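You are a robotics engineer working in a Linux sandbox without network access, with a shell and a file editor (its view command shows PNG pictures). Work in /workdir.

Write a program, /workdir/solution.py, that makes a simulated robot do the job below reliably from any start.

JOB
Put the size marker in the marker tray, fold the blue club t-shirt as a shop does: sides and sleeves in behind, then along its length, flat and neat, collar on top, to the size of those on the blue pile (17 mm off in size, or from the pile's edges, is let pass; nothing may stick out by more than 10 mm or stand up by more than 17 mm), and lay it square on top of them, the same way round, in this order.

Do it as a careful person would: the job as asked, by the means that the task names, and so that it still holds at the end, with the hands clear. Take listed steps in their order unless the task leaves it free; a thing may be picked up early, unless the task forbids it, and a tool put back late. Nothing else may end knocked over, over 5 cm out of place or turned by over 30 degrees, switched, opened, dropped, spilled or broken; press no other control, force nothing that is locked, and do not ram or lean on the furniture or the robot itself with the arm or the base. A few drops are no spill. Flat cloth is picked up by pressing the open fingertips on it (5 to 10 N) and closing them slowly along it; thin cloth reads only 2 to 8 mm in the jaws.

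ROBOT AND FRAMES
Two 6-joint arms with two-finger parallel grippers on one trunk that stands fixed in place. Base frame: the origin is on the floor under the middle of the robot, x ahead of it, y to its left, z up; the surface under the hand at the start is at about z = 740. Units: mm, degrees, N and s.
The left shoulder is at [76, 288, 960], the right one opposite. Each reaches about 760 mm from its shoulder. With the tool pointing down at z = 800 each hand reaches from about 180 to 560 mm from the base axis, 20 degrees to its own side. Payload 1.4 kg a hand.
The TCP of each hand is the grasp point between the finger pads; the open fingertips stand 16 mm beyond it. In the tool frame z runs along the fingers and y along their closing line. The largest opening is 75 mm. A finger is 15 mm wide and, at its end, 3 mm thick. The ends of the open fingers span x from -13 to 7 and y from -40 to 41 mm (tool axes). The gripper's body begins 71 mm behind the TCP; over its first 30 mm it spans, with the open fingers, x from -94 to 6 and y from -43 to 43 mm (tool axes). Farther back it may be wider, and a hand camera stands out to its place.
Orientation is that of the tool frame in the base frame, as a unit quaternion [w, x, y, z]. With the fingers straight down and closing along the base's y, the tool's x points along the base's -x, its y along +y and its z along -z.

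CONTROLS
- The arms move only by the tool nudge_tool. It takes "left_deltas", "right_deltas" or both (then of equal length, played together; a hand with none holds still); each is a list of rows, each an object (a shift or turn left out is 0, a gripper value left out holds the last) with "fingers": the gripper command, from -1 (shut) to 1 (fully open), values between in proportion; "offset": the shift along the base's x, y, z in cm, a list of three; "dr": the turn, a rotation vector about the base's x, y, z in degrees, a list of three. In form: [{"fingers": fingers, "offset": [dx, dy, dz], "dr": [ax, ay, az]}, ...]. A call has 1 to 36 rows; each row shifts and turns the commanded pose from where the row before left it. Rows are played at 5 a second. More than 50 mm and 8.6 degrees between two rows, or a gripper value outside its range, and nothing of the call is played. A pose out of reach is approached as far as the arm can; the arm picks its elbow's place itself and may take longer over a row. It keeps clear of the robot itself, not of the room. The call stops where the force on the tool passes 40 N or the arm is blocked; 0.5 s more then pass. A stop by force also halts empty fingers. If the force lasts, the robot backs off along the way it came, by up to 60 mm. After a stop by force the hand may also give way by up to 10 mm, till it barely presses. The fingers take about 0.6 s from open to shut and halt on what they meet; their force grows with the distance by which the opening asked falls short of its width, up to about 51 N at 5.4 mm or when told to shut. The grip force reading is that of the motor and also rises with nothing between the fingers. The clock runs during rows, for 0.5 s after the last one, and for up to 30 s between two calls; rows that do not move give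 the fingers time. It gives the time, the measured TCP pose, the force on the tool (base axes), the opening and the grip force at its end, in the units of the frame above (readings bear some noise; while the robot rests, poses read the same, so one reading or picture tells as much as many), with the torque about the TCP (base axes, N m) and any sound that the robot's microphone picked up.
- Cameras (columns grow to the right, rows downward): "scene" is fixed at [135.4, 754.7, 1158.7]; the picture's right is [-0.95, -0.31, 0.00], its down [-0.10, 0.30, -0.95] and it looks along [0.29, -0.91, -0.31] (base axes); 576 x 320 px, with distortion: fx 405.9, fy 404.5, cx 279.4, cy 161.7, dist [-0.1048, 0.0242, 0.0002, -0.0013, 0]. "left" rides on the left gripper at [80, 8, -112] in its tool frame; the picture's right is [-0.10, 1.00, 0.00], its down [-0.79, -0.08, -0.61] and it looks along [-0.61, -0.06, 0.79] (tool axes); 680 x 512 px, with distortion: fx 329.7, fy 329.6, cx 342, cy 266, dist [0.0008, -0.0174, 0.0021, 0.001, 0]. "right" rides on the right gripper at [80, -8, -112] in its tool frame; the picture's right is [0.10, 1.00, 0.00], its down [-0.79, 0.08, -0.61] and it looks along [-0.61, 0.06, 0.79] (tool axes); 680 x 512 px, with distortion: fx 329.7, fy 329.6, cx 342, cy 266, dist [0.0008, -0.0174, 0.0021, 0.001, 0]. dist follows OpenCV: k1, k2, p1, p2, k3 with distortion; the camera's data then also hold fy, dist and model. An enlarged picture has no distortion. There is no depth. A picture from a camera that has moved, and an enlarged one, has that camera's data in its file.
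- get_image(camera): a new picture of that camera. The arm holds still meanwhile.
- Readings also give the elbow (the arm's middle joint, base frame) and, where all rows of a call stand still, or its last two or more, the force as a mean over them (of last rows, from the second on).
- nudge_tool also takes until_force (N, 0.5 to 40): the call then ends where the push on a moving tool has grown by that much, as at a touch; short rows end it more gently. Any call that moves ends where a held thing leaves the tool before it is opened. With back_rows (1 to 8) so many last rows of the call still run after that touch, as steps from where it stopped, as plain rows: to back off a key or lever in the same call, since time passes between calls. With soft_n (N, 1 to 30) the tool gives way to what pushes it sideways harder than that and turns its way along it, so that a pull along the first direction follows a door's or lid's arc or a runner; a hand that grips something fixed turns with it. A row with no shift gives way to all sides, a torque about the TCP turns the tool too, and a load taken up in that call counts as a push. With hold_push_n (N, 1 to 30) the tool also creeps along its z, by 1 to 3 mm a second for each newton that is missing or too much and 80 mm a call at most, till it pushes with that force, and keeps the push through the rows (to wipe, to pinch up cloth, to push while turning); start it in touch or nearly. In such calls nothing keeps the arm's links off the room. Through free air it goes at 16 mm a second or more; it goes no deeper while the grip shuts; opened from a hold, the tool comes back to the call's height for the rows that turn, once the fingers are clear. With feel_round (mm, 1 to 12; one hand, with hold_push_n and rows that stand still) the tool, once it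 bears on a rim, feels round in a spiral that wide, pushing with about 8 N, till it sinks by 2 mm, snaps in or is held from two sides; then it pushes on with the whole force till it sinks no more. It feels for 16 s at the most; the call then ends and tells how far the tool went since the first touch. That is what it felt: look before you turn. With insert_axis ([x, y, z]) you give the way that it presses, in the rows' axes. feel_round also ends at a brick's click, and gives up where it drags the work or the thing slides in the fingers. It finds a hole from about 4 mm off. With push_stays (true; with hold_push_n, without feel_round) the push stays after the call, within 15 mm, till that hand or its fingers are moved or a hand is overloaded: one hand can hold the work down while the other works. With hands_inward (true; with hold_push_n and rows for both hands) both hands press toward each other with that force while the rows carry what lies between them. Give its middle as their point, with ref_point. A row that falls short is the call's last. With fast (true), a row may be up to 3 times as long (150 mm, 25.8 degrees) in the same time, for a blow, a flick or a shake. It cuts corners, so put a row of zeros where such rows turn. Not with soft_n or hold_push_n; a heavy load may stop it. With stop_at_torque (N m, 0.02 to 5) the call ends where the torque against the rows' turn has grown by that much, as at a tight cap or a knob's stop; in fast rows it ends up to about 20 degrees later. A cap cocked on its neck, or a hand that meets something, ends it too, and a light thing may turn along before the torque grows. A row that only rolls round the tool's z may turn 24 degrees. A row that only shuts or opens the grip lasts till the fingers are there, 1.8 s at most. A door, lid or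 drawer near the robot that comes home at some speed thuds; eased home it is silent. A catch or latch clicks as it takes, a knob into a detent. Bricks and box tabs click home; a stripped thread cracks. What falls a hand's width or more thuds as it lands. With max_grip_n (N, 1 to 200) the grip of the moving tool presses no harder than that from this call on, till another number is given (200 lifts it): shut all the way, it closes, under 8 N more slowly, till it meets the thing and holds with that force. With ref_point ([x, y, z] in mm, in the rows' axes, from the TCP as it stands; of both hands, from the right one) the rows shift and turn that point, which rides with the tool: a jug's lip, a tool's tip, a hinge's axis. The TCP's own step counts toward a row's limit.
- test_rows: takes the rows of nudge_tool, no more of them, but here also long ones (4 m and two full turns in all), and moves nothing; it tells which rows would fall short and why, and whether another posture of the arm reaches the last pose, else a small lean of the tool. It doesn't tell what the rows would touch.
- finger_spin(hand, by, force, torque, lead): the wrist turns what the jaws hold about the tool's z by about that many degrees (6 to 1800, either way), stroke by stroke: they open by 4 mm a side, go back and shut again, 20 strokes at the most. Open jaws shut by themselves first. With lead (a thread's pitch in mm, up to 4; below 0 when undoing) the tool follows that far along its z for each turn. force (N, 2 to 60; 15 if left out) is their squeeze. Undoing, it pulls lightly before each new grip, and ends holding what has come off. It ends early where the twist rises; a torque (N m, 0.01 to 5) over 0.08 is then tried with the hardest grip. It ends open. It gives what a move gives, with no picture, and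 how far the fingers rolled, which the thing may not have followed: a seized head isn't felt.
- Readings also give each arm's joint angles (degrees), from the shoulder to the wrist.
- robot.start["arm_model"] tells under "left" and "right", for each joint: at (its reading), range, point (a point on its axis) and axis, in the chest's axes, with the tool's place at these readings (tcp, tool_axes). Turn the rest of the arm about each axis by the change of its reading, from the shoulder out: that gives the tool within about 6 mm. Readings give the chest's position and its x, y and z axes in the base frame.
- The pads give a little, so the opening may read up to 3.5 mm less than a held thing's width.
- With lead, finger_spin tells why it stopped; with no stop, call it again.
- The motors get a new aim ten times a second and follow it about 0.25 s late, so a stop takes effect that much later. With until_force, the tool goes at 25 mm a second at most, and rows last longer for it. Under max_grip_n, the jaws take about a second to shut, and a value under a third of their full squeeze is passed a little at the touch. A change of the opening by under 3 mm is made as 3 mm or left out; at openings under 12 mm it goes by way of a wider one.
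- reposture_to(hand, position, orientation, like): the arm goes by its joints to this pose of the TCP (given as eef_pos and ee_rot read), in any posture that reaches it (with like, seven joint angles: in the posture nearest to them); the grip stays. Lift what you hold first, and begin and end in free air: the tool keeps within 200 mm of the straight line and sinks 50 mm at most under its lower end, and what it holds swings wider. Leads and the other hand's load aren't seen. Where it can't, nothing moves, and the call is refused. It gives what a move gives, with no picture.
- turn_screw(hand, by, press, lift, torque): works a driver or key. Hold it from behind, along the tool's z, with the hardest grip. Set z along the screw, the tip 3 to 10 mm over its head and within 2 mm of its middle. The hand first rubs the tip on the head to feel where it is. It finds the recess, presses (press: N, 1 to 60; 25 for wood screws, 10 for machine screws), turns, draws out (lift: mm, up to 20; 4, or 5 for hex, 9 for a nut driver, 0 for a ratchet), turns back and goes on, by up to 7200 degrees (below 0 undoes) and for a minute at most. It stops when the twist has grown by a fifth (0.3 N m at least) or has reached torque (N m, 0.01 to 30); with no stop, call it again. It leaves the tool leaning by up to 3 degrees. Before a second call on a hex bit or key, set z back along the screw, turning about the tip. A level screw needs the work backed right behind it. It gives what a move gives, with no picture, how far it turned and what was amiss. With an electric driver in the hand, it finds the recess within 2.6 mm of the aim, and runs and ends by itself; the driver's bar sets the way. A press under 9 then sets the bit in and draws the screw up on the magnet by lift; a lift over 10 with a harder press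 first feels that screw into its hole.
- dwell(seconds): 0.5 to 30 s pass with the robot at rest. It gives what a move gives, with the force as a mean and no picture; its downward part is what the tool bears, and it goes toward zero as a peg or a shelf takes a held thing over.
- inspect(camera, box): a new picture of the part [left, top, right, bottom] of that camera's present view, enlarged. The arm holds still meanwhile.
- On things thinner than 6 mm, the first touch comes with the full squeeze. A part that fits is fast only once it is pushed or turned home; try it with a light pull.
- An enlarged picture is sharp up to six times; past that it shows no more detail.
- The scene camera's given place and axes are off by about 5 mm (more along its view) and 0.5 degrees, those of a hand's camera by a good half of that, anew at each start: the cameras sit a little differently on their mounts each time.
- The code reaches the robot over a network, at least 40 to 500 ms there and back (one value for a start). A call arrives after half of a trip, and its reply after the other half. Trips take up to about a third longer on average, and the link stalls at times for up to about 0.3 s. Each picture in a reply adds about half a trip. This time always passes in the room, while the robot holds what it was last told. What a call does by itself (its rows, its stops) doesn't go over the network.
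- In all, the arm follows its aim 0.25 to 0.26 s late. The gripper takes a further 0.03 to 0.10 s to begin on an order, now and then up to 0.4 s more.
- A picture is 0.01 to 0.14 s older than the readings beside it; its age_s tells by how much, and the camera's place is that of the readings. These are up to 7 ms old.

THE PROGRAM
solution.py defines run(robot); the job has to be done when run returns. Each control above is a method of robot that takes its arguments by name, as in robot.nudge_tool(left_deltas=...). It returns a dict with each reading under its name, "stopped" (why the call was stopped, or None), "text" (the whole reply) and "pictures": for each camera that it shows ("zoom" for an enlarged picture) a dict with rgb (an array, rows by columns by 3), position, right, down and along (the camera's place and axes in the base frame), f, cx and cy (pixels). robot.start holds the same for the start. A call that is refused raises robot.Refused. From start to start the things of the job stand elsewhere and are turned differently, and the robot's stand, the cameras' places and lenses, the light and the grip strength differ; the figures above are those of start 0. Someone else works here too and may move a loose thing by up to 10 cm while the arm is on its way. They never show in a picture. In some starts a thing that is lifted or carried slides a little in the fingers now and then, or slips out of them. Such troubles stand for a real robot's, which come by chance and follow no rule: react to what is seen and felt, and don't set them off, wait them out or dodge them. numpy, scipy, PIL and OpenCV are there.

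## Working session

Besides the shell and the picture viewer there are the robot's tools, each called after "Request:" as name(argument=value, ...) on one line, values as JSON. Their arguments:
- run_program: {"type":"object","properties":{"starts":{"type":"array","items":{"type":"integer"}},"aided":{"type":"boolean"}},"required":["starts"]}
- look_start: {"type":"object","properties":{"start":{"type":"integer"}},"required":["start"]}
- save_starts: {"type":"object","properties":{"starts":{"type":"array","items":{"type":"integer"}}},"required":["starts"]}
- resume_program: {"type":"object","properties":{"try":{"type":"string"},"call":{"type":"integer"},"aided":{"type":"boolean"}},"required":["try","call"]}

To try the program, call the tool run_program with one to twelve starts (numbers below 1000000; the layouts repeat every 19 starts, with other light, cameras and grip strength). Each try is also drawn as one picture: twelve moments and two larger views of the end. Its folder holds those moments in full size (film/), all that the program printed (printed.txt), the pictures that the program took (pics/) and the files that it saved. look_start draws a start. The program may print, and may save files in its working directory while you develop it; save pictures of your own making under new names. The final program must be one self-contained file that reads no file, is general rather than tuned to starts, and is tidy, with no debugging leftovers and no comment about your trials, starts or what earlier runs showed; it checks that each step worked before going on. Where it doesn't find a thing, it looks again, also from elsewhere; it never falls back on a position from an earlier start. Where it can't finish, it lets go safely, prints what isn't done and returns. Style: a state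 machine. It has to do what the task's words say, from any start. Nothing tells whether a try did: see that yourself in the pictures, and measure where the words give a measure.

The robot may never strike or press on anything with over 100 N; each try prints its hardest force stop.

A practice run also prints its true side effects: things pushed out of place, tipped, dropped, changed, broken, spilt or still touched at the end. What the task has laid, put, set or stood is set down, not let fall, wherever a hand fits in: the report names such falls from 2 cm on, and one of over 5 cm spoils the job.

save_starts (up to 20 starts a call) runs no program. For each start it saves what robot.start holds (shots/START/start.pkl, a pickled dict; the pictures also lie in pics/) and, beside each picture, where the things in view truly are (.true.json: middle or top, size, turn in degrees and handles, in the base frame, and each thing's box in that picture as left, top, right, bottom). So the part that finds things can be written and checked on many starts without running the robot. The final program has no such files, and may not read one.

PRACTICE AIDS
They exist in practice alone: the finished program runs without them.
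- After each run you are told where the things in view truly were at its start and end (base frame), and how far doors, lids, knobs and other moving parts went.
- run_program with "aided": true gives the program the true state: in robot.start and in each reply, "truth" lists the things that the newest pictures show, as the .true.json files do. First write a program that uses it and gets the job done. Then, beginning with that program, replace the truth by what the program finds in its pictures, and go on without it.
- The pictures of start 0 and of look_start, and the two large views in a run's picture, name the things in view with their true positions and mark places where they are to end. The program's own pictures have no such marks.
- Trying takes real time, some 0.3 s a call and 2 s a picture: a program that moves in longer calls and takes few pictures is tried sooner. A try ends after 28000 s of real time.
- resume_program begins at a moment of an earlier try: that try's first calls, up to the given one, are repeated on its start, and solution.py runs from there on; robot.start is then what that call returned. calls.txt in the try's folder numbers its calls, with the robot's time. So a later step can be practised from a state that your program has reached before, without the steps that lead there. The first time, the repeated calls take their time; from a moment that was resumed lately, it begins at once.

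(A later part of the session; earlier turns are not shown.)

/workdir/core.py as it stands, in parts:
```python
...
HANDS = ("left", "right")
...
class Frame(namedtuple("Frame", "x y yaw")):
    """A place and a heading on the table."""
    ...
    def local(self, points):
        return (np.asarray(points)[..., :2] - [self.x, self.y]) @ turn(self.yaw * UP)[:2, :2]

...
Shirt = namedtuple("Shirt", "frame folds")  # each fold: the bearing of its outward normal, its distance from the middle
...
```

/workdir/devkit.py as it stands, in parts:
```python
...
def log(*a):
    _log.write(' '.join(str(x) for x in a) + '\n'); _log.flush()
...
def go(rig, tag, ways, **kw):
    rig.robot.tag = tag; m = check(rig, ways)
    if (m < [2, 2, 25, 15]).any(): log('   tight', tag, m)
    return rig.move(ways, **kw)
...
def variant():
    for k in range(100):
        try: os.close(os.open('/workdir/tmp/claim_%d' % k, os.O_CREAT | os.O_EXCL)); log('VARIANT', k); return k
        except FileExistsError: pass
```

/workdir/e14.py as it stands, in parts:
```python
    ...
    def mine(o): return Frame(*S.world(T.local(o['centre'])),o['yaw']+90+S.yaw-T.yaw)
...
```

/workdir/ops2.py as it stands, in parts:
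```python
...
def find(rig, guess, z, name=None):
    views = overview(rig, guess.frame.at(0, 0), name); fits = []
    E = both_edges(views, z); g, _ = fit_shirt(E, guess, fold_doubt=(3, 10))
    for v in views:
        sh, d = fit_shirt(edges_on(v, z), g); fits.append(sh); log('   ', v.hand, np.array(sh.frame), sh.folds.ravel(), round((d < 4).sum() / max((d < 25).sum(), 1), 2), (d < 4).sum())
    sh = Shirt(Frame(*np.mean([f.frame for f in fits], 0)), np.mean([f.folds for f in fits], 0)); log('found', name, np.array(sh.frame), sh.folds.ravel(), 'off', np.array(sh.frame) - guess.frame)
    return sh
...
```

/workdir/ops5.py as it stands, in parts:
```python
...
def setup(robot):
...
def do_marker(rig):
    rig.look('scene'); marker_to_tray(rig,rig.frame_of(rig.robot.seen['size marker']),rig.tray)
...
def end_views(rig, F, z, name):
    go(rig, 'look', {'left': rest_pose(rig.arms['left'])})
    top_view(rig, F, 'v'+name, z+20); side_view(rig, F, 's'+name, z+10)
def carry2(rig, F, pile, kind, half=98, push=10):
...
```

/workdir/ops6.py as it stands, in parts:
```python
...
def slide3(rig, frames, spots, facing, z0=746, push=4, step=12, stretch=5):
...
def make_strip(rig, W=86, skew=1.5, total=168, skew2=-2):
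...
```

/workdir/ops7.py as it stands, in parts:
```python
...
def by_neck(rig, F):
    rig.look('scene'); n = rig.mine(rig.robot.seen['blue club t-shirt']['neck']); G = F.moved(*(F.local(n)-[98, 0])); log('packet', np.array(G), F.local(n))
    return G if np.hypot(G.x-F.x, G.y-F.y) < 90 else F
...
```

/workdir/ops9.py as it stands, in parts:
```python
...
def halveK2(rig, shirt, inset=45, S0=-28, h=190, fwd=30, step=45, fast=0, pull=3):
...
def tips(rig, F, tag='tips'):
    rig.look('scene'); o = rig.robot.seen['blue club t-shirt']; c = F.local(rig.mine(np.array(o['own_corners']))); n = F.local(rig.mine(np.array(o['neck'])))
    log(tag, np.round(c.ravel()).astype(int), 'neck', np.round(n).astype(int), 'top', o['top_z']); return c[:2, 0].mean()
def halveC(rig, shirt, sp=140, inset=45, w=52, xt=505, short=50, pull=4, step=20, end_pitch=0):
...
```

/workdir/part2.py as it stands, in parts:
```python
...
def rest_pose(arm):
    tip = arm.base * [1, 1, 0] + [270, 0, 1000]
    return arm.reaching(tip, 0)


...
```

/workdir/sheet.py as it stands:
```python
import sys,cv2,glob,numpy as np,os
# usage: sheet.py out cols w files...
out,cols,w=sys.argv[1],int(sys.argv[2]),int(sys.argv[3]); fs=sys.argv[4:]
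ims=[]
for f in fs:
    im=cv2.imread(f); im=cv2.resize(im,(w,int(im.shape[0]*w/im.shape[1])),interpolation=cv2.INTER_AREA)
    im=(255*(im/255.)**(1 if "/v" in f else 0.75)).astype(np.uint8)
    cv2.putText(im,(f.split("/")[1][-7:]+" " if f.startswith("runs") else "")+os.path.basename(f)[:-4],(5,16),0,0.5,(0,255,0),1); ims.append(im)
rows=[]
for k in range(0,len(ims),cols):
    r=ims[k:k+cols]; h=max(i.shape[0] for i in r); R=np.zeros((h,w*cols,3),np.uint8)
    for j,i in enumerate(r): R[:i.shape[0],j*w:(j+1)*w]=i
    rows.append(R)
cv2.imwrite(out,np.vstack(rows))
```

View /workdir/tmp/a.png

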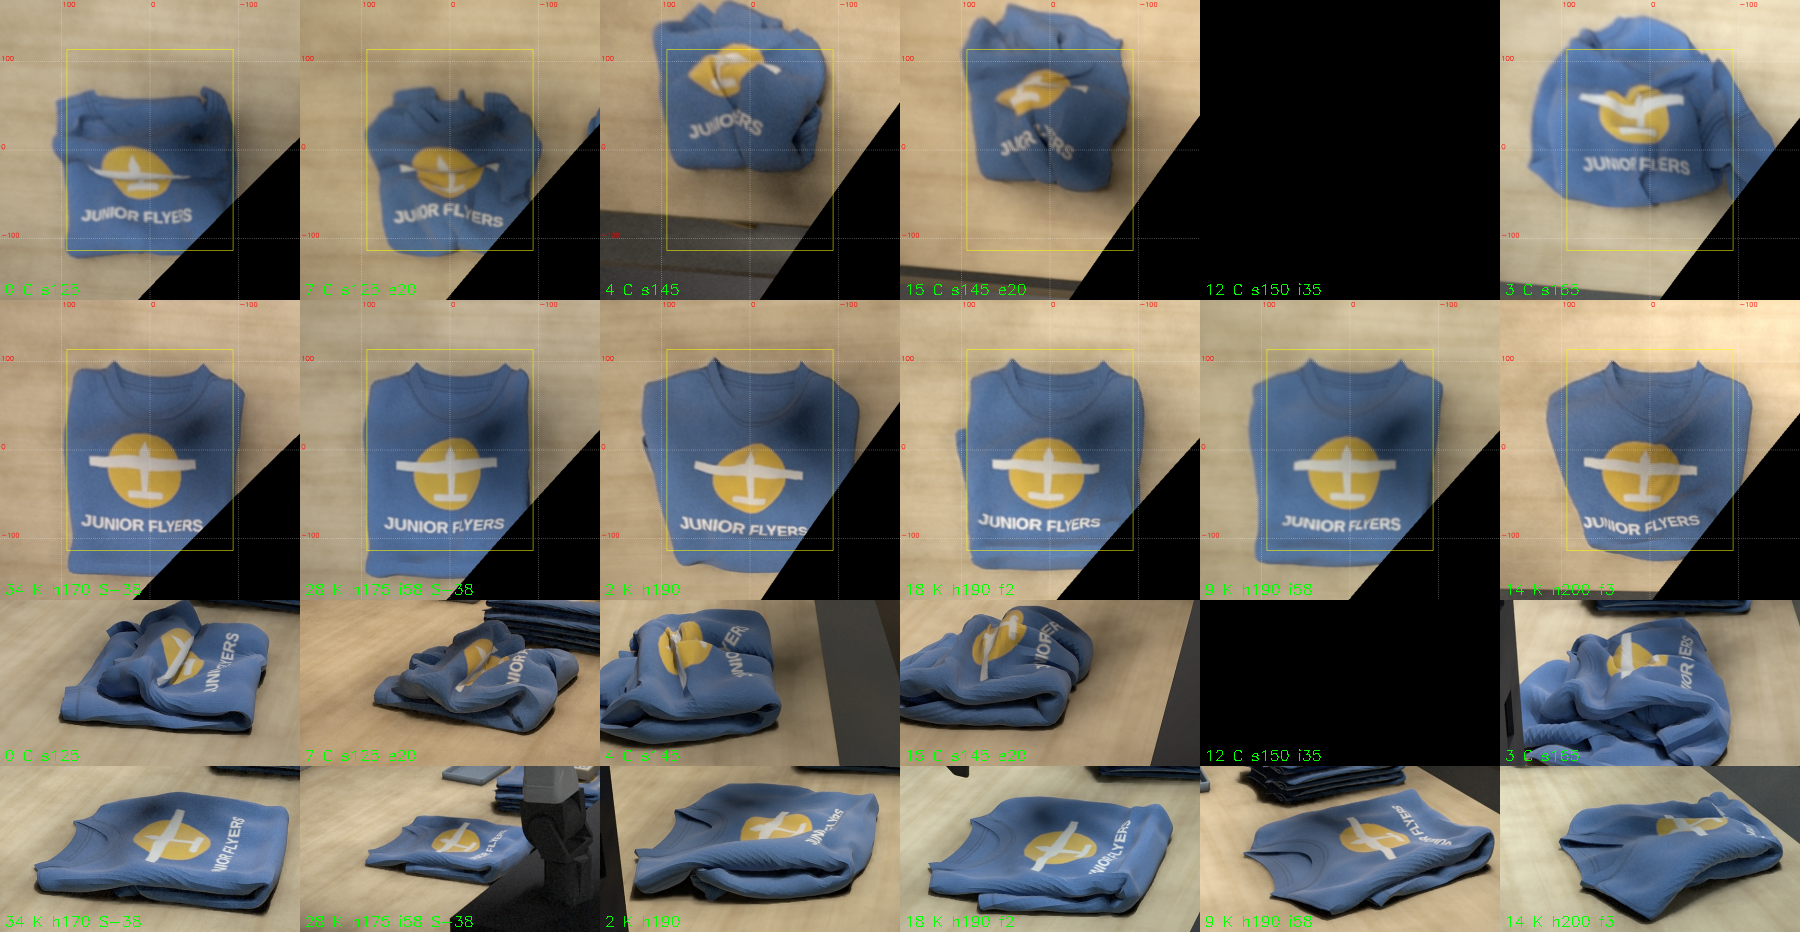

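```bash
cd /workdir
python3 sheet.py tmp/c.png 4 450 runs/024_start{0,7,4,15}/s4c.png runs/024_start{28,34,9}/s5.png runs/024_start28/v5.png;  for s in 28 34 9; do grep -A14 "^span" runs/024_start$s/log.txt | cut -c1-200; done; ls runs/019_start17 runs/018_start17
```

```text
span 60.157297125264336 49.6979132702443
tips [-168   13 -174  -33  139   61  139  -67] neck [225 -10] top 769.0
53 [lift] t=95.5 rt=18  | l [444.2  59.3 768.2] F[ 0  0 -3] w5.7 g35.3 | r [444.4  -1.3 766.7] F[ 0  0 -2] w4.8 g31.3
   truth centre=[485, 30, 749] top_z=784 own_corners=[[284, 37, 742], [277, -8, 741], [583, 94, 745], [587, -35, 741]] lies_open=0.44 neck=[671, 24, 742]
54 [swing] t=98.4 rt=52  | l [301.1  58.5 794.4] F[ 0 -1  1] w5.7 g35.5 | r [303.9  -7.6 794. ] F[0 0 1] w4.2 g52.4
   truth centre=[387, 32, 759] top_z=810 own_corners=[[446, 67, 743], [440, -15, 741], [438, 86, 755], [453, -11, 750]] lies_open=0.29 neck=[522, 28, 742]
55 [lay] t=99.6 rt=22  | l [289.1  55.6 762.4] F[1 0 2] w5.7 g35.5 | r [291.5  -7.1 763.1] F[0 0 1] w4.2 g51.7
   truth centre=[383, 31, 752] top_z=781 own_corners=[[444, 68, 743], [440, -17, 741], [435, 86, 755], [450, -12, 750]] lies_open=0.3 neck=[518, 28, 742]
56 [open] t=100.8 rt=17  | l [291.   55.5 761.8] F[0 2 1] w25.8 g0.1 | r [292.9  -7.3 762.5] F[-1  0  2] w26.1 g0.0
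   truth centre=[384, 31, 753] top_z=782 own_corners=[[444, 68, 742], [440, -17, 741], [436, 86, 755], [451, -12, 750]] lies_open=0.31 neck=[518, 28, 742]
57 [off] t=102.8 rt=15  | l [281.8  80.1 837.3] F[ 0 -1 -2] w25.8 g0.0 | r [285.2 -30.  838.1] F[-1  1 -3] w26.1 g0.2
   truth centre=[383, 31, 753] top_z=780 own_corners=[[444, 68, 743], [440, -17, 741], [436, 86, 755], [450, -12, 750]] lies_open=0.31 neck=[518, 28, 742]
packet [416.6  25.6   1.7] [127.   -2.6]
end [ 25  42  19 -43  18  60  29 -38] neck [98  0] top 780.0
60 [look] t=106.5 rt=3  | l [334.4 298.5 998.7] F[-2 -2 -2] w25.8 g0.0
span 94.1516640878151 77.3747422721586
tips [-172   20 -173  -52  137   55  138  -68] neck [225   5] top 764.0
51 [lift] t=94.7 rt=15  | l [443.7  59.7 761.4] F[ 0 -1 -2] w8.1 g8.1 | r [447.6 -41.  759.6] F[ 1  1 -2] w7.0 g5.3
   truth centre=[484, 19, 748] top_z=778 own_corners=[[279, 20, 742], [280, -51, 742], [579, 77, 745], [588, -46, 741]] lies_open=0.48 neck=[671, 33, 742]
52 [swing] t=97.6 rt=59  | l [304.2  52.1 793.1] F[ 0 -1  1] w7.8 g6.5 | r [312.3 -51.8 793. ] F[2 2 0] w4.8 g49.6
   truth centre=[391, 15, 760] top_z=808 own_corners=[[444, 46, 742], [426, -36, 741], [443, 52, 757], [455, -23, 741]] lies_open=0.29 neck=[522, 28, 742]
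53 [lay] t=98.7 rt=20  | l [292.3  48.2 761.8] F[-1  0  2] w7.8 g7.5 | r [298.5 -50.2 763.9] F[1 0 2] w4.8 g50.2
   truth centre=[384, 14, 754] top_z=778 own_corners=[[443, 46, 745], [426, -38, 742], [439, 51, 757], [449, -25, 742]] lies_open=0.31 neck=[514, 24, 742]
54 [open] t=99.9 rt=14  | l [292.8  48.5 760.8] F[0 2 1] w25.9 g0.1 | r [299.4 -51.1 762.7] F[0 0 2] w25.9 g0.1
   truth centre=[384, 14, 754] top_z=777 own_corners=[[443, 46, 744], [426, -38, 742], [439, 51, 757], [450, -25, 742]] lies_open=0.31 neck=[515, 24, 742]
55 [off] t=101.7 rt=16  | l [289.6  69.2 840.2] F[ 0 -1 -1] w25.9 g0.1 | r [296.2 -72.3 838.8] F[-1  1 -1] w25.9 g0.2
   truth centre=[384, 14, 753] top_z=777 own_corners=[[443, 46, 744], [426, -38, 742], [439, 51, 757], [450, -25, 742]] lies_open=0.32 neck=[515, 24, 742]
packet [415.4  13.4   3.6] [120.    6.8]
end [ 28  27   5 -55  24  32  30 -44] neck [98  0] top 777.0
58 [look] t=105.1 rt=4  | l [331.2 300.1 999. ] F[-2  0 -1] w25.9 g0.1
span 67.86515271185397 41.384441701570914
tips [-183   24 -181  -49  122   65  132  -56] neck [213  -3] top 771.0
52 [lift] t=102.8 rt=22  | l [458.1  65.2 762.2] F[ 0 -2 -1] w4.9 g36.3 | r [458.7  -7.  760.3] F[ 1  2 -1] w7.8 g6.5
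   truth centre=[489, 33, 749] top_z=783 own_corners=[[284, 47, 742], [284, -27, 742], [582, 99, 745], [595, -20, 741]] lies_open=0.48 neck=[676, 34, 742]
53 [swing] t=105.7 rt=48  | l [294.7  61.5 793.6] F[ 0 -3  1] w4.6 g35.4 | r [300.  -14.7 793.7] F[-1  2  2] w7.5 g5.2
   truth centre=[377, 33, 759] top_z=816 own_corners=[[446, 100, 742], [452, -23, 745], [435, 57, 751], [438, 22, 746]] lies_open=0.3 neck=[502, 33, 742]
54 [lay] t=107.2 rt=19  | l [288.   59.5 761.9] F[ 0 -1  1] w4.6 g35.3 | r [290.6 -12.2 762.5] F[0 0 2] w4.6 g49.7
   truth centre=[374, 34, 752] top_z=787 own_corners=[[445, 100, 742], [450, -24, 745], [434, 57, 751], [438, 22, 746]] lies_open=0.31 neck=[500, 31, 742]
55 [open] t=113.1 rt=67  | l [287.9  62.2 759.6] F[0 0 1] w25.8 g0.2 | r [289.9 -15.2 759.8] F[-1  0  2] w26.4 g0.1
   truth centre=[374, 33, 752] top_z=785 own_corners=[[446, 100, 742], [450, -24, 745], [434, 57, 751], [438, 22, 746]] lies_open=0.32 neck=[500, 31, 742]
56 [off] t=115.2 rt=14  | l [279.8  82.8 838.4] F[-1 -1 -3] w25.8 g0.0 | r [285.3 -36.2 837.9] F[-2  0 -2] w26.4 g0.1
   truth centre=[374, 34, 752] top_z=783 own_corners=[[446, 100, 742], [450, -24, 745], [434, 57, 751], [438, 22, 746]] lies_open=0.32 neck=[500, 31, 742]
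packet [397.4  27.4   2.5] [110.4  -0.5]
end [ 47  71  46 -53  33  29  36  -6] neck [98  0] top 783.0
59 [look] t=119.2 rt=4  | l [ 329.9  297.8 1001.1] F[-2  0  0] w25.8 g0.1
runs/018_start17:
calls.txt
film
film.png
log.txt
pics
printed.txt
s6.png
solution.py
v6.png

runs/019_start17:
calls.txt
film
film.png
log.txt
pics
printed.txt
s6.png
solution.py
v6.png
```

View /workdir/tmp/c.png

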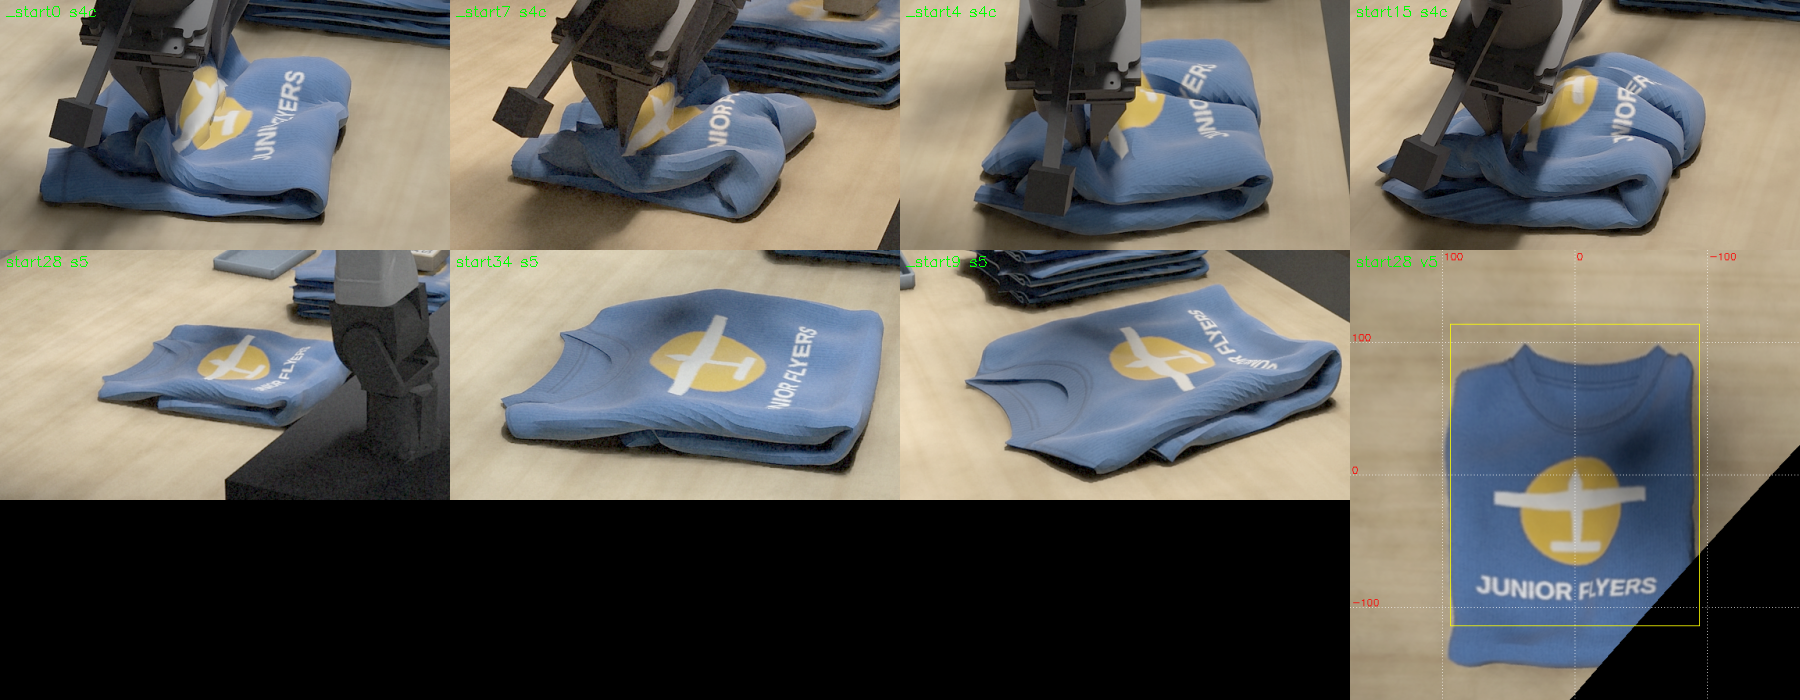

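```bash
cd /workdir; python3 - <<'E'
import re
s=open('ops9.py').read()
s=s.replace("""'top', o['top_z']);""","""'top', o['top_z'], 'corners', np.round(F.local(rig.mine(np.array(o['corners']))).ravel()).astype(int));""")
open('ops9.py','w').write(s)
E
cat > e21.py <<'E'
def run(robot):
    V=variant(); rig=setup(robot)
    total,h,inset,fast=[(160,158,50,0),(152,170,50,0),(160,170,58,0),(152,158,58,0),(160,164,55,2),(152,164,55,2),
                        (152,158,50,0),(160,170,50,0),(152,170,58,0),(160,158,58,0),(156,172,55,3),(156,150,55,2)][V%12]
    log('KIND',f'w{total} h{h} i{inset} f{fast}')
    do_marker(rig)
    sh=make_strip(rig,W=92-(160-total)/4,skew=0,total=total,skew2=1)
    goal=Frame(max(470,rig.edge+255),20,2)
    slide3(rig,[sh.frame,Frame((sh.frame.x+goal.x)/2+20,sh.frame.y-10,30),goal],{'left':np.array((130,35)),'right':np.array((-110,-35))},{'left':-40,'right':-20})
    sh=find(rig,Shirt(goal._replace(yaw=6),sh.folds),749,'v4'); tips(rig,sh.frame,'strip')
    F=by_neck(rig,halveK2(rig,sh,inset=inset,S0=-20,h=h,fast=fast)); tips(rig,F,'packet')
    end_views(rig,F,740,'5')
    go(rig,'rest',{h:rest_pose(rig.arms[h]) for h in HANDS})
    carry2(rig,F,rig.pile,1,half=94); tips(rig,rig.pile,'end')
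    end_views(rig,rig.pile,802,'6')
E
./mk.sh ops2.py ops3.py ops4.py ops5.py ops6.py ops7.py ops9.py e21.py; python3 fake.py 7,4 3;  grep -E "tight|check|eased|Error" tmp/dry/log.txt | cut -c1-150 | tail -32; rm -f tmp/claim_*
```

```text
   tight lift [ 53.   50.4  14.  170.5]
   tight swing [42.1 37.3 14.  77. ]
   tight lay [36.7 48.4 13.9 48.1]
   tight off [36.8 48.4 15.5 50. ]
   tight above [ 17.5  17.1  19.8 192.2]
   tight near [ 54.2  40.8  19.8 184.1]
   tight lift [ 42.5  42.9  20.6 169.5]
   tight over [ 35.8  19.3  23.2 115.9]
   tight lay [  6.   25.5  23.5 118. ]
   tight off [  6.   23.1  24.6 170.4]
   tight carry [  7.1   1.7 435.  122.8]
   check [ 12.3  10.8 237.6  97.2]
   check [11.6 29.4 92.8 99.2]
   tight hover [ 29.   28.2  14.  189.6]
   tight above [ 52.4  45.5  13.9 184. ]
   tight near [ 52.5  48.   13.9 179.1]
   tight lift [ 52.8  47.2  14.  180. ]
   tight swing [44.4 33.2 14.  84.6]
   tight lay [38.9 50.7 13.9 56.4]
   tight off [39.  50.7 15.5 58. ]
   tight above [ 17.4  17.   19.8 201.1]
   tight near [ 52.5  36.8  19.8 193.2]
   tight lift [ 42.8  39.5  20.6 176.6]
     eased [-8.3 -3.4 -2.3 -5.1  2.5 -8.8] 0.0
     eased [-6.3 -2.6 -1.8 -5.1  2.5 -8.8] 0.0
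   tight over [  6.    6.   21.4 135.1]
     eased [-9.5 -5.3 -1.3 -0.7  0.3 -1.6] 0.0
     eased [-12.1  -7.3  -0.    0.    0.    0. ] 0.0
     eased [-15.4 -10.1   2.    0.    0.    0. ] 0.0
   tight lay [  6.    6.   23.4 139.2]
     eased [-16.  -10.6   2.1   0.    0.    0. ] 0.0
     eased [-18.1 -11.8   2.3   0.    0.    0. ] 0.0
```

Request:
run_program(starts=[0,2,3,4,7,9,12,17,15,18,28,34], aided=true)

```text
start 0: the program ran to its end; ended at 187 s after 92 calls; force stops 0; side effects: none; picture: runs/025_start0/film.png
truly, at the start (base frame, mm): size marker middle [284.0, -279.0, 812.0], turned -88.0 degrees; tray top [555.0, -275.0, 744.0], turned -90.0 degrees; blue club t-shirt middle [505.0, 131.0, 742.0], its own corners (two of the hem, then the upper outer ends) [[273.0, 297.0, 742.0], [274.0, -36.0, 742.0], [621.0, -121.0, 743.0], [619.0, 384.0, 743.0]], the middle of its top edge [708.0, 132.0, 742.0], 100% lying open; folded club t-shirt middle [330.0, -278.0, 792.0], turned -88.0 degrees; folded club t-shirt middle [337.0, -271.0, 771.0], turned -87.0 degrees; folded club t-shirt middle [331.0, -279.0, 750.0], turned -90.0 degrees; marker tray middle [555.0, -275.0, 748.0], turned -90.0 degrees
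truly, at the end (base frame, mm): size marker middle [557.0, -274.0, 754.0], turned -180.0 degrees; tray top [555.0, -275.0, 744.0], turned -90.0 degrees; blue club t-shirt middle [298.0, -249.0, 807.0], its own corners (two of the hem, then the upper outer ends) [[250.0, -169.0, 742.0], [308.0, -143.0, 744.0], [291.0, -278.0, 821.0], [309.0, -302.0, 809.0]], the middle of its top edge [400.0, -280.0, 804.0], 28% lying open; folded club t-shirt middle [331.0, -278.0, 792.0], turned -88.0 degrees; folded club t-shirt middle [338.0, -271.0, 771.0], turned -87.0 degrees; folded club t-shirt middle [332.0, -279.0, 750.0], turned -90.0 degrees; marker tray middle [555.0, -275.0, 748.0], turned -90.0 degrees

start 2: the program ran to its end; ended at 175 s after 90 calls; force stops 0; side effects: none; picture: runs/025_start2/film.png
truly, at the start (base frame, mm): size marker middle [253.0, -257.0, 812.0], turned -92.0 degrees; tray top [505.0, -275.0, 744.0], turned -90.0 degrees; blue club t-shirt middle [412.0, 132.0, 742.0], its own corners (two of the hem, then the upper outer ends) [[180.0, 298.0, 742.0], [181.0, -35.0, 742.0], [528.0, -120.0, 743.0], [526.0, 385.0, 743.0]], the middle of its top edge [615.0, 133.0, 742.0], 100% lying open; folded club t-shirt middle [299.0, -260.0, 792.0], turned -92.0 degrees; folded club t-shirt middle [304.0, -256.0, 771.0], turned -91.0 degrees; folded club t-shirt middle [298.0, -264.0, 750.0], turned -94.0 degrees; marker tray middle [505.0, -275.0, 748.0], turned -90.0 degrees
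truly, at the end (base frame, mm): size marker middle [509.0, -275.0, 754.0], turned -179.0 degrees; tray top [505.0, -275.0, 744.0], turned -90.0 degrees; blue club t-shirt middle [288.0, -194.0, 801.0], its own corners (two of the hem, then the upper outer ends) [[262.0, -60.0, 741.0], [273.0, -114.0, 741.0], [355.0, -190.0, 819.0], [327.0, -267.0, 803.0]], the middle of its top edge [350.0, -270.0, 804.0], 27% lying open; folded club t-shirt middle [299.0, -260.0, 792.0], turned -92.0 degrees; folded club t-shirt middle [304.0, -256.0, 771.0], turned -91.0 degrees; folded club t-shirt middle [298.0, -264.0, 750.0], turned -94.0 degrees; marker tray middle [505.0, -275.0, 748.0], turned -90.0 degrees

start 3: the program ran to its end; ended at 183 s after 91 calls; force stops 0; side effects: none; picture: runs/025_start3/film.png
truly, at the start (base frame, mm): size marker middle [292.0, -254.0, 812.0], turned -92.0 degrees; tray top [555.0, -325.0, 744.0], turned -90.0 degrees; blue club t-shirt middle [484.0, 123.0, 742.0], its own corners (two of the hem, then the upper outer ends) [[275.0, 318.0, 742.0], [234.0, -13.0, 742.0], [566.0, -141.0, 743.0], [629.0, 359.0, 743.0]], the middle of its top edge [685.0, 98.0, 742.0], 100% lying open; folded club t-shirt middle [337.0, -256.0, 792.0], turned -92.0 degrees; folded club t-shirt middle [343.0, -252.0, 771.0], turned -90.0 degrees; folded club t-shirt middle [337.0, -260.0, 750.0], turned -93.0 degrees; marker tray middle [555.0, -325.0, 748.0], turned -90.0 degrees
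truly, at the end (base frame, mm): size marker middle [556.0, -319.0, 754.0], turned -179.0 degrees; tray top [555.0, -325.0, 744.0], turned -90.0 degrees; blue club t-shirt middle [284.0, -205.0, 800.0], its own corners (two of the hem, then the upper outer ends) [[265.0, -107.0, 742.0], [292.0, -132.0, 741.0], [289.0, -206.0, 821.0], [310.0, -103.0, 767.0]], the middle of its top edge [365.0, -287.0, 804.0], 24% lying open; folded club t-shirt middle [339.0, -256.0, 792.0], turned -92.0 degrees; folded club t-shirt middle [344.0, -252.0, 771.0], turned -90.0 degrees; folded club t-shirt middle [338.0, -260.0, 750.0], turned -93.0 degrees; marker tray middle [555.0, -325.0, 748.0], turned -90.0 degrees

start 4: the program ran to its end; ended at 181 s after 91 calls; force stops 0; side effects: none; picture: runs/025_start4/film.png
truly, at the start (base frame, mm): size marker middle [328.0, -300.0, 812.0], turned -87.0 degrees; tray top [605.0, -375.0, 744.0], turned -90.0 degrees; blue club t-shirt middle [513.0, 96.0, 742.0], its own corners (two of the hem, then the upper outer ends) [[259.0, 225.0, 742.0], [309.0, -104.0, 742.0], [665.0, -136.0, 743.0], [588.0, 363.0, 743.0]], the middle of its top edge [714.0, 127.0, 742.0], 100% lying open; folded club t-shirt middle [373.0, -299.0, 792.0], turned -87.0 degrees; folded club t-shirt middle [381.0, -291.0, 771.0], turned -86.0 degrees; folded club t-shirt middle [376.0, -300.0, 750.0], turned -89.0 degrees; marker tray middle [605.0, -375.0, 748.0], turned -90.0 degrees
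truly, at the end (base frame, mm): size marker middle [609.0, -375.0, 754.0], turned 0.0 degrees; tray top [605.0, -375.0, 744.0], turned -90.0 degrees; blue club t-shirt middle [324.0, -255.0, 803.0], its own corners (two of the hem, then the upper outer ends) [[273.0, -113.0, 751.0], [378.0, -156.0, 746.0], [355.0, -289.0, 809.0], [257.0, -190.0, 775.0]], the middle of its top edge [426.0, -308.0, 804.0], 29% lying open; folded club t-shirt middle [373.0, -299.0, 792.0], turned -87.0 degrees; folded club t-shirt middle [381.0, -291.0, 771.0], turned -86.0 degrees; folded club t-shirt middle [376.0, -300.0, 750.0], turned -89.0 degrees; marker tray middle [605.0, -375.0, 748.0], turned -90.0 degrees

start 7: the program ran to its end; ended at 176 s after 90 calls; force stops 0; side effects: none; picture: runs/025_start7/film.png
truly, at the start (base frame, mm): size marker middle [295.0, -206.0, 812.0], turned -95.0 degrees; tray top [555.0, -325.0, 744.0], turned -90.0 degrees; blue club t-shirt middle [477.0, 132.0, 742.0], its own corners (two of the hem, then the upper outer ends) [[234.0, 281.0, 742.0], [259.0, -51.0, 742.0], [610.0, -111.0, 743.0], [573.0, 393.0, 743.0]], the middle of its top edge [679.0, 148.0, 742.0], 100% lying open; folded club t-shirt middle [340.0, -211.0, 792.0], turned -95.0 degrees; folded club t-shirt middle [346.0, -209.0, 771.0], turned -94.0 degrees; folded club t-shirt middle [340.0, -217.0, 750.0], turned -96.0 degrees; marker tray middle [555.0, -325.0, 748.0], turned -90.0 degrees
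truly, at the end (base frame, mm): size marker middle [558.0, -321.0, 754.0], turned 180.0 degrees; tray top [555.0, -325.0, 744.0], turned -90.0 degrees; blue club t-shirt middle [314.0, -146.0, 800.0], its own corners (two of the hem, then the upper outer ends) [[261.0, -55.0, 742.0], [297.0, -78.0, 741.0], [390.0, -131.0, 811.0], [362.0, -224.0, 803.0]], the middle of its top edge [405.0, -223.0, 804.0], 28% lying open; folded club t-shirt middle [338.0, -213.0, 792.0], turned -95.0 degrees; folded club t-shirt middle [346.0, -209.0, 771.0], turned -94.0 degrees; folded club t-shirt middle [340.0, -217.0, 750.0], turned -96.0 degrees; marker tray middle [555.0, -325.0, 748.0], turned -90.0 degrees

start 9: the program ran to its end; ended at 180 s after 91 calls; force stops 0; side effects: none; picture: runs/025_start9/film.png
truly, at the start (base frame, mm): size marker middle [297.0, -262.0, 812.0], turned -86.0 degrees; tray top [555.0, -325.0, 744.0], turned -90.0 degrees; blue club t-shirt middle [500.0, 104.0, 742.0], its own corners (two of the hem, then the upper outer ends) [[292.0, 299.0, 742.0], [249.0, -31.0, 742.0], [581.0, -161.0, 743.0], [647.0, 339.0, 743.0]], the middle of its top edge [701.0, 78.0, 742.0], 100% lying open; folded club t-shirt middle [342.0, -259.0, 792.0], turned -85.0 degrees; folded club t-shirt middle [349.0, -250.0, 771.0], turned -84.0 degrees; folded club t-shirt middle [344.0, -258.0, 750.0], turned -87.0 degrees; marker tray middle [555.0, -325.0, 748.0], turned -90.0 degrees
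truly, at the end (base frame, mm): size marker middle [554.0, -323.0, 754.0], turned -179.0 degrees; tray top [555.0, -325.0, 744.0], turned -90.0 degrees; blue club t-shirt middle [307.0, -201.0, 801.0], its own corners (two of the hem, then the upper outer ends) [[294.0, -78.0, 750.0], [358.0, -88.0, 746.0], [282.0, -209.0, 819.0], [326.0, -262.0, 804.0]], the middle of its top edge [411.0, -260.0, 804.0], 30% lying open; folded club t-shirt middle [342.0, -259.0, 792.0], turned -85.0 degrees; folded club t-shirt middle [349.0, -250.0, 771.0], turned -84.0 degrees; folded club t-shirt middle [344.0, -258.0, 750.0], turned -87.0 degrees; marker tray middle [555.0, -325.0, 748.0], turned -90.0 degrees

start 12: the program ran to its end; ended at 198 s after 90 calls; force stops 0; side effects: none; picture: runs/025_start12/film.png
truly, at the start (base frame, mm): size marker middle [303.0, -279.0, 812.0], turned -105.0 degrees; tray top [555.0, -325.0, 744.0], turned -90.0 degrees; blue club t-shirt middle [525.0, 110.0, 742.0], its own corners (two of the hem, then the upper outer ends) [[274.0, 245.0, 742.0], [317.0, -86.0, 742.0], [672.0, -126.0, 743.0], [606.0, 375.0, 743.0]], the middle of its top edge [726.0, 136.0, 742.0], 100% lying open; folded club t-shirt middle [346.0, -291.0, 792.0], turned -105.0 degrees; folded club t-shirt middle [352.0, -293.0, 771.0], turned -104.0 degrees; folded club t-shirt middle [344.0, -296.0, 750.0], turned -106.0 degrees; marker tray middle [555.0, -325.0, 748.0], turned -90.0 degrees
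truly, at the end (base frame, mm): size marker middle [558.0, -323.0, 754.0], turned 180.0 degrees; tray top [555.0, -325.0, 744.0], turned -90.0 degrees; blue club t-shirt middle [321.0, -233.0, 802.0], its own corners (two of the hem, then the upper outer ends) [[291.0, -67.0, 742.0], [306.0, -116.0, 741.0], [397.0, -285.0, 817.0], [331.0, -259.0, 804.0]], the middle of its top edge [390.0, -302.0, 804.0], 29% lying open; folded club t-shirt middle [346.0, -291.0, 792.0], turned -105.0 degrees; folded club t-shirt middle [352.0, -293.0, 771.0], turned -104.0 degrees; folded club t-shirt middle [344.0, -296.0, 750.0], turned -106.0 degrees; marker tray middle [555.0, -325.0, 748.0], turned -90.0 degrees

start 17: the program ran to its end; ended at 201 s after 90 calls; force stops 0; side effects: none; picture: runs/025_start17/film.png
truly, at the start (base frame, mm): size marker middle [289.0, -290.0, 812.0], turned -82.0 degrees; tray top [555.0, -325.0, 744.0], turned -90.0 degrees; blue club t-shirt middle [470.0, 109.0, 742.0], its own corners (two of the hem, then the upper outer ends) [[211.0, 228.0, 742.0], [274.0, -98.0, 742.0], [631.0, -117.0, 743.0], [534.0, 378.0, 743.0]], the middle of its top edge [669.0, 148.0, 742.0], 100% lying open; folded club t-shirt middle [334.0, -285.0, 792.0], turned -82.0 degrees; folded club t-shirt middle [340.0, -274.0, 771.0], turned -81.0 degrees; folded club t-shirt middle [336.0, -282.0, 750.0], turned -84.0 degrees; marker tray middle [555.0, -325.0, 748.0], turned -90.0 degrees
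truly, at the end (base frame, mm): size marker middle [555.0, -325.0, 754.0], turned 0.0 degrees; tray top [555.0, -325.0, 744.0], turned -90.0 degrees; blue club t-shirt middle [306.0, -224.0, 801.0], its own corners (two of the hem, then the upper outer ends) [[266.0, -99.0, 749.0], [288.0, -133.0, 741.0], [388.0, -196.0, 821.0], [379.0, -285.0, 807.0]], the middle of its top edge [377.0, -280.0, 804.0], 29% lying open; folded club t-shirt middle [335.0, -285.0, 792.0], turned -82.0 degrees; folded club t-shirt middle [341.0, -274.0, 771.0], turned -81.0 degrees; folded club t-shirt middle [337.0, -282.0, 750.0], turned -84.0 degrees; marker tray middle [555.0, -325.0, 748.0], turned -90.0 degrees

start 15: the program ran to its end; ended at 195 s after 90 calls; force stops 0; side effects: none; picture: runs/025_start15/film.png
truly, at the start (base frame, mm): size marker middle [282.0, -316.0, 812.0], turned -88.0 degrees; tray top [555.0, -325.0, 744.0], turned -90.0 degrees; blue club t-shirt middle [506.0, 99.0, 742.0], its own corners (two of the hem, then the upper outer ends) [[246.0, 216.0, 742.0], [313.0, -110.0, 742.0], [669.0, -125.0, 743.0], [568.0, 369.0, 743.0]], the middle of its top edge [705.0, 140.0, 742.0], 100% lying open; folded club t-shirt middle [327.0, -315.0, 792.0], turned -88.0 degrees; folded club t-shirt middle [335.0, -307.0, 771.0], turned -86.0 degrees; folded club t-shirt middle [329.0, -316.0, 750.0], turned -89.0 degrees; marker tray middle [555.0, -325.0, 748.0], turned -90.0 degrees
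truly, at the end (base frame, mm): size marker middle [556.0, -326.0, 754.0], turned 1.0 degrees; tray top [555.0, -325.0, 744.0], turned -90.0 degrees; blue club t-shirt middle [294.0, -253.0, 800.0], its own corners (two of the hem, then the upper outer ends) [[275.0, -116.0, 751.0], [294.0, -144.0, 741.0], [277.0, -245.0, 815.0], [363.0, -318.0, 804.0]], the middle of its top edge [390.0, -316.0, 804.0], 29% lying open; folded club t-shirt middle [327.0, -315.0, 792.0], turned -87.0 degrees; folded club t-shirt middle [335.0, -307.0, 771.0], turned -86.0 degrees; folded club t-shirt middle [329.0, -316.0, 750.0], turned -89.0 degrees

start 18: the program ran to its end; ended at 176 s after 91 calls; force stops 0; side effects: none; picture: runs/025_start18/film.png
truly, at the start (base frame, mm): size marker middle [301.0, -294.0, 812.0], turned -78.0 degrees; tray top [555.0, -325.0, 744.0], turned -90.0 degrees; blue club t-shirt middle [471.0, 100.0, 742.0], its own corners (two of the hem, then the upper outer ends) [[226.0, 246.0, 742.0], [255.0, -86.0, 742.0], [608.0, -141.0, 743.0], [563.0, 362.0, 743.0]], the middle of its top edge [673.0, 118.0, 742.0], 100% lying open; folded club t-shirt middle [346.0, -286.0, 792.0], turned -78.0 degrees; folded club t-shirt middle [351.0, -275.0, 771.0], turned -77.0 degrees; folded club t-shirt middle [348.0, -282.0, 750.0], turned -80.0 degrees; marker tray middle [555.0, -325.0, 748.0], turned -90.0 degrees
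truly, at the end (base frame, mm): size marker middle [554.0, -325.0, 754.0], turned 1.0 degrees; tray top [555.0, -325.0, 744.0], turned -90.0 degrees; blue club t-shirt middle [321.0, -228.0, 802.0], its own corners (two of the hem, then the upper outer ends) [[269.0, -159.0, 742.0], [337.0, -133.0, 743.0], [356.0, -201.0, 818.0], [400.0, -273.0, 803.0]], the middle of its top edge [405.0, -268.0, 804.0], 28% lying open; folded club t-shirt middle [346.0, -286.0, 792.0], turned -78.0 degrees; folded club t-shirt middle [351.0, -275.0, 771.0], turned -77.0 degrees; folded club t-shirt middle [348.0, -282.0, 750.0], turned -80.0 degrees; marker tray middle [555.0, -325.0, 748.0], turned -90.0 degrees

start 28: the program ran to its end; ended at 179 s after 93 calls; force stops 0; side effects: none; picture: runs/025_start28/film.png
truly, at the start (base frame, mm): size marker middle [297.0, -262.0, 812.0], turned -86.0 degrees; tray top [555.0, -325.0, 744.0], turned -90.0 degrees; blue club t-shirt middle [500.0, 104.0, 742.0], its own corners (two of the hem, then the upper outer ends) [[292.0, 299.0, 742.0], [249.0, -31.0, 742.0], [581.0, -161.0, 743.0], [647.0, 339.0, 743.0]], the middle of its top edge [701.0, 78.0, 742.0], 100% lying open; folded club t-shirt middle [342.0, -259.0, 792.0], turned -85.0 degrees; folded club t-shirt middle [349.0, -250.0, 771.0], turned -84.0 degrees; folded club t-shirt middle [344.0, -258.0, 750.0], turned -87.0 degrees; marker tray middle [555.0, -325.0, 748.0], turned -90.0 degrees
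truly, at the end (base frame, mm): tray top [555.0, -325.0, 744.0], turned -90.0 degrees; blue club t-shirt middle [310.0, -213.0, 807.0], its own corners (two of the hem, then the upper outer ends) [[275.0, -80.0, 750.0], [309.0, -108.0, 741.0], [366.0, -222.0, 827.0], [360.0, -276.0, 804.0]], the middle of its top edge [407.0, -257.0, 804.0], 28% lying open; folded club t-shirt middle [342.0, -259.0, 792.0], turned -85.0 degrees; folded club t-shirt middle [349.0, -250.0, 771.0], turned -84.0 degrees; folded club t-shirt middle [344.0, -258.0, 750.0], turned -87.0 degrees; marker tray middle [555.0, -325.0, 748.0], turned -90.0 degrees

start 34: the program ran to its end; ended at 161 s after 91 calls; force stops 0; side effects: none; picture: runs/025_start34/film.png
truly, at the start (base frame, mm): size marker middle [282.0, -316.0, 812.0], turned -88.0 degrees; tray top [555.0, -325.0, 744.0], turned -90.0 degrees; blue club t-shirt middle [506.0, 99.0, 742.0], its own corners (two of the hem, then the upper outer ends) [[246.0, 216.0, 742.0], [313.0, -110.0, 742.0], [669.0, -125.0, 743.0], [568.0, 369.0, 743.0]], the middle of its top edge [705.0, 140.0, 742.0], 100% lying open; folded club t-shirt middle [327.0, -315.0, 792.0], turned -88.0 degrees; folded club t-shirt middle [335.0, -307.0, 771.0], turned -86.0 degrees; folded club t-shirt middle [329.0, -316.0, 750.0], turned -89.0 degrees; marker tray middle [555.0, -325.0, 748.0], turned -90.0 degrees
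truly, at the end (base frame, mm): size marker middle [558.0, -325.0, 754.0], turned 0.0 degrees; tray top [555.0, -325.0, 744.0], turned -90.0 degrees; blue club t-shirt middle [293.0, -263.0, 805.0], its own corners (two of the hem, then the upper outer ends) [[227.0, -189.0, 741.0], [304.0, -211.0, 741.0], [309.0, -249.0, 823.0], [298.0, -325.0, 811.0]], the middle of its top edge [390.0, -315.0, 804.0], 26% lying open; folded club t-shirt middle [327.0, -315.0, 792.0], turned -87.0 degrees; folded club t-shirt middle [335.0, -307.0, 771.0], turned -86.0 degrees; folded club t-shirt middle [329.0, -316.0, 750.0], turned -89.0 degrees
```

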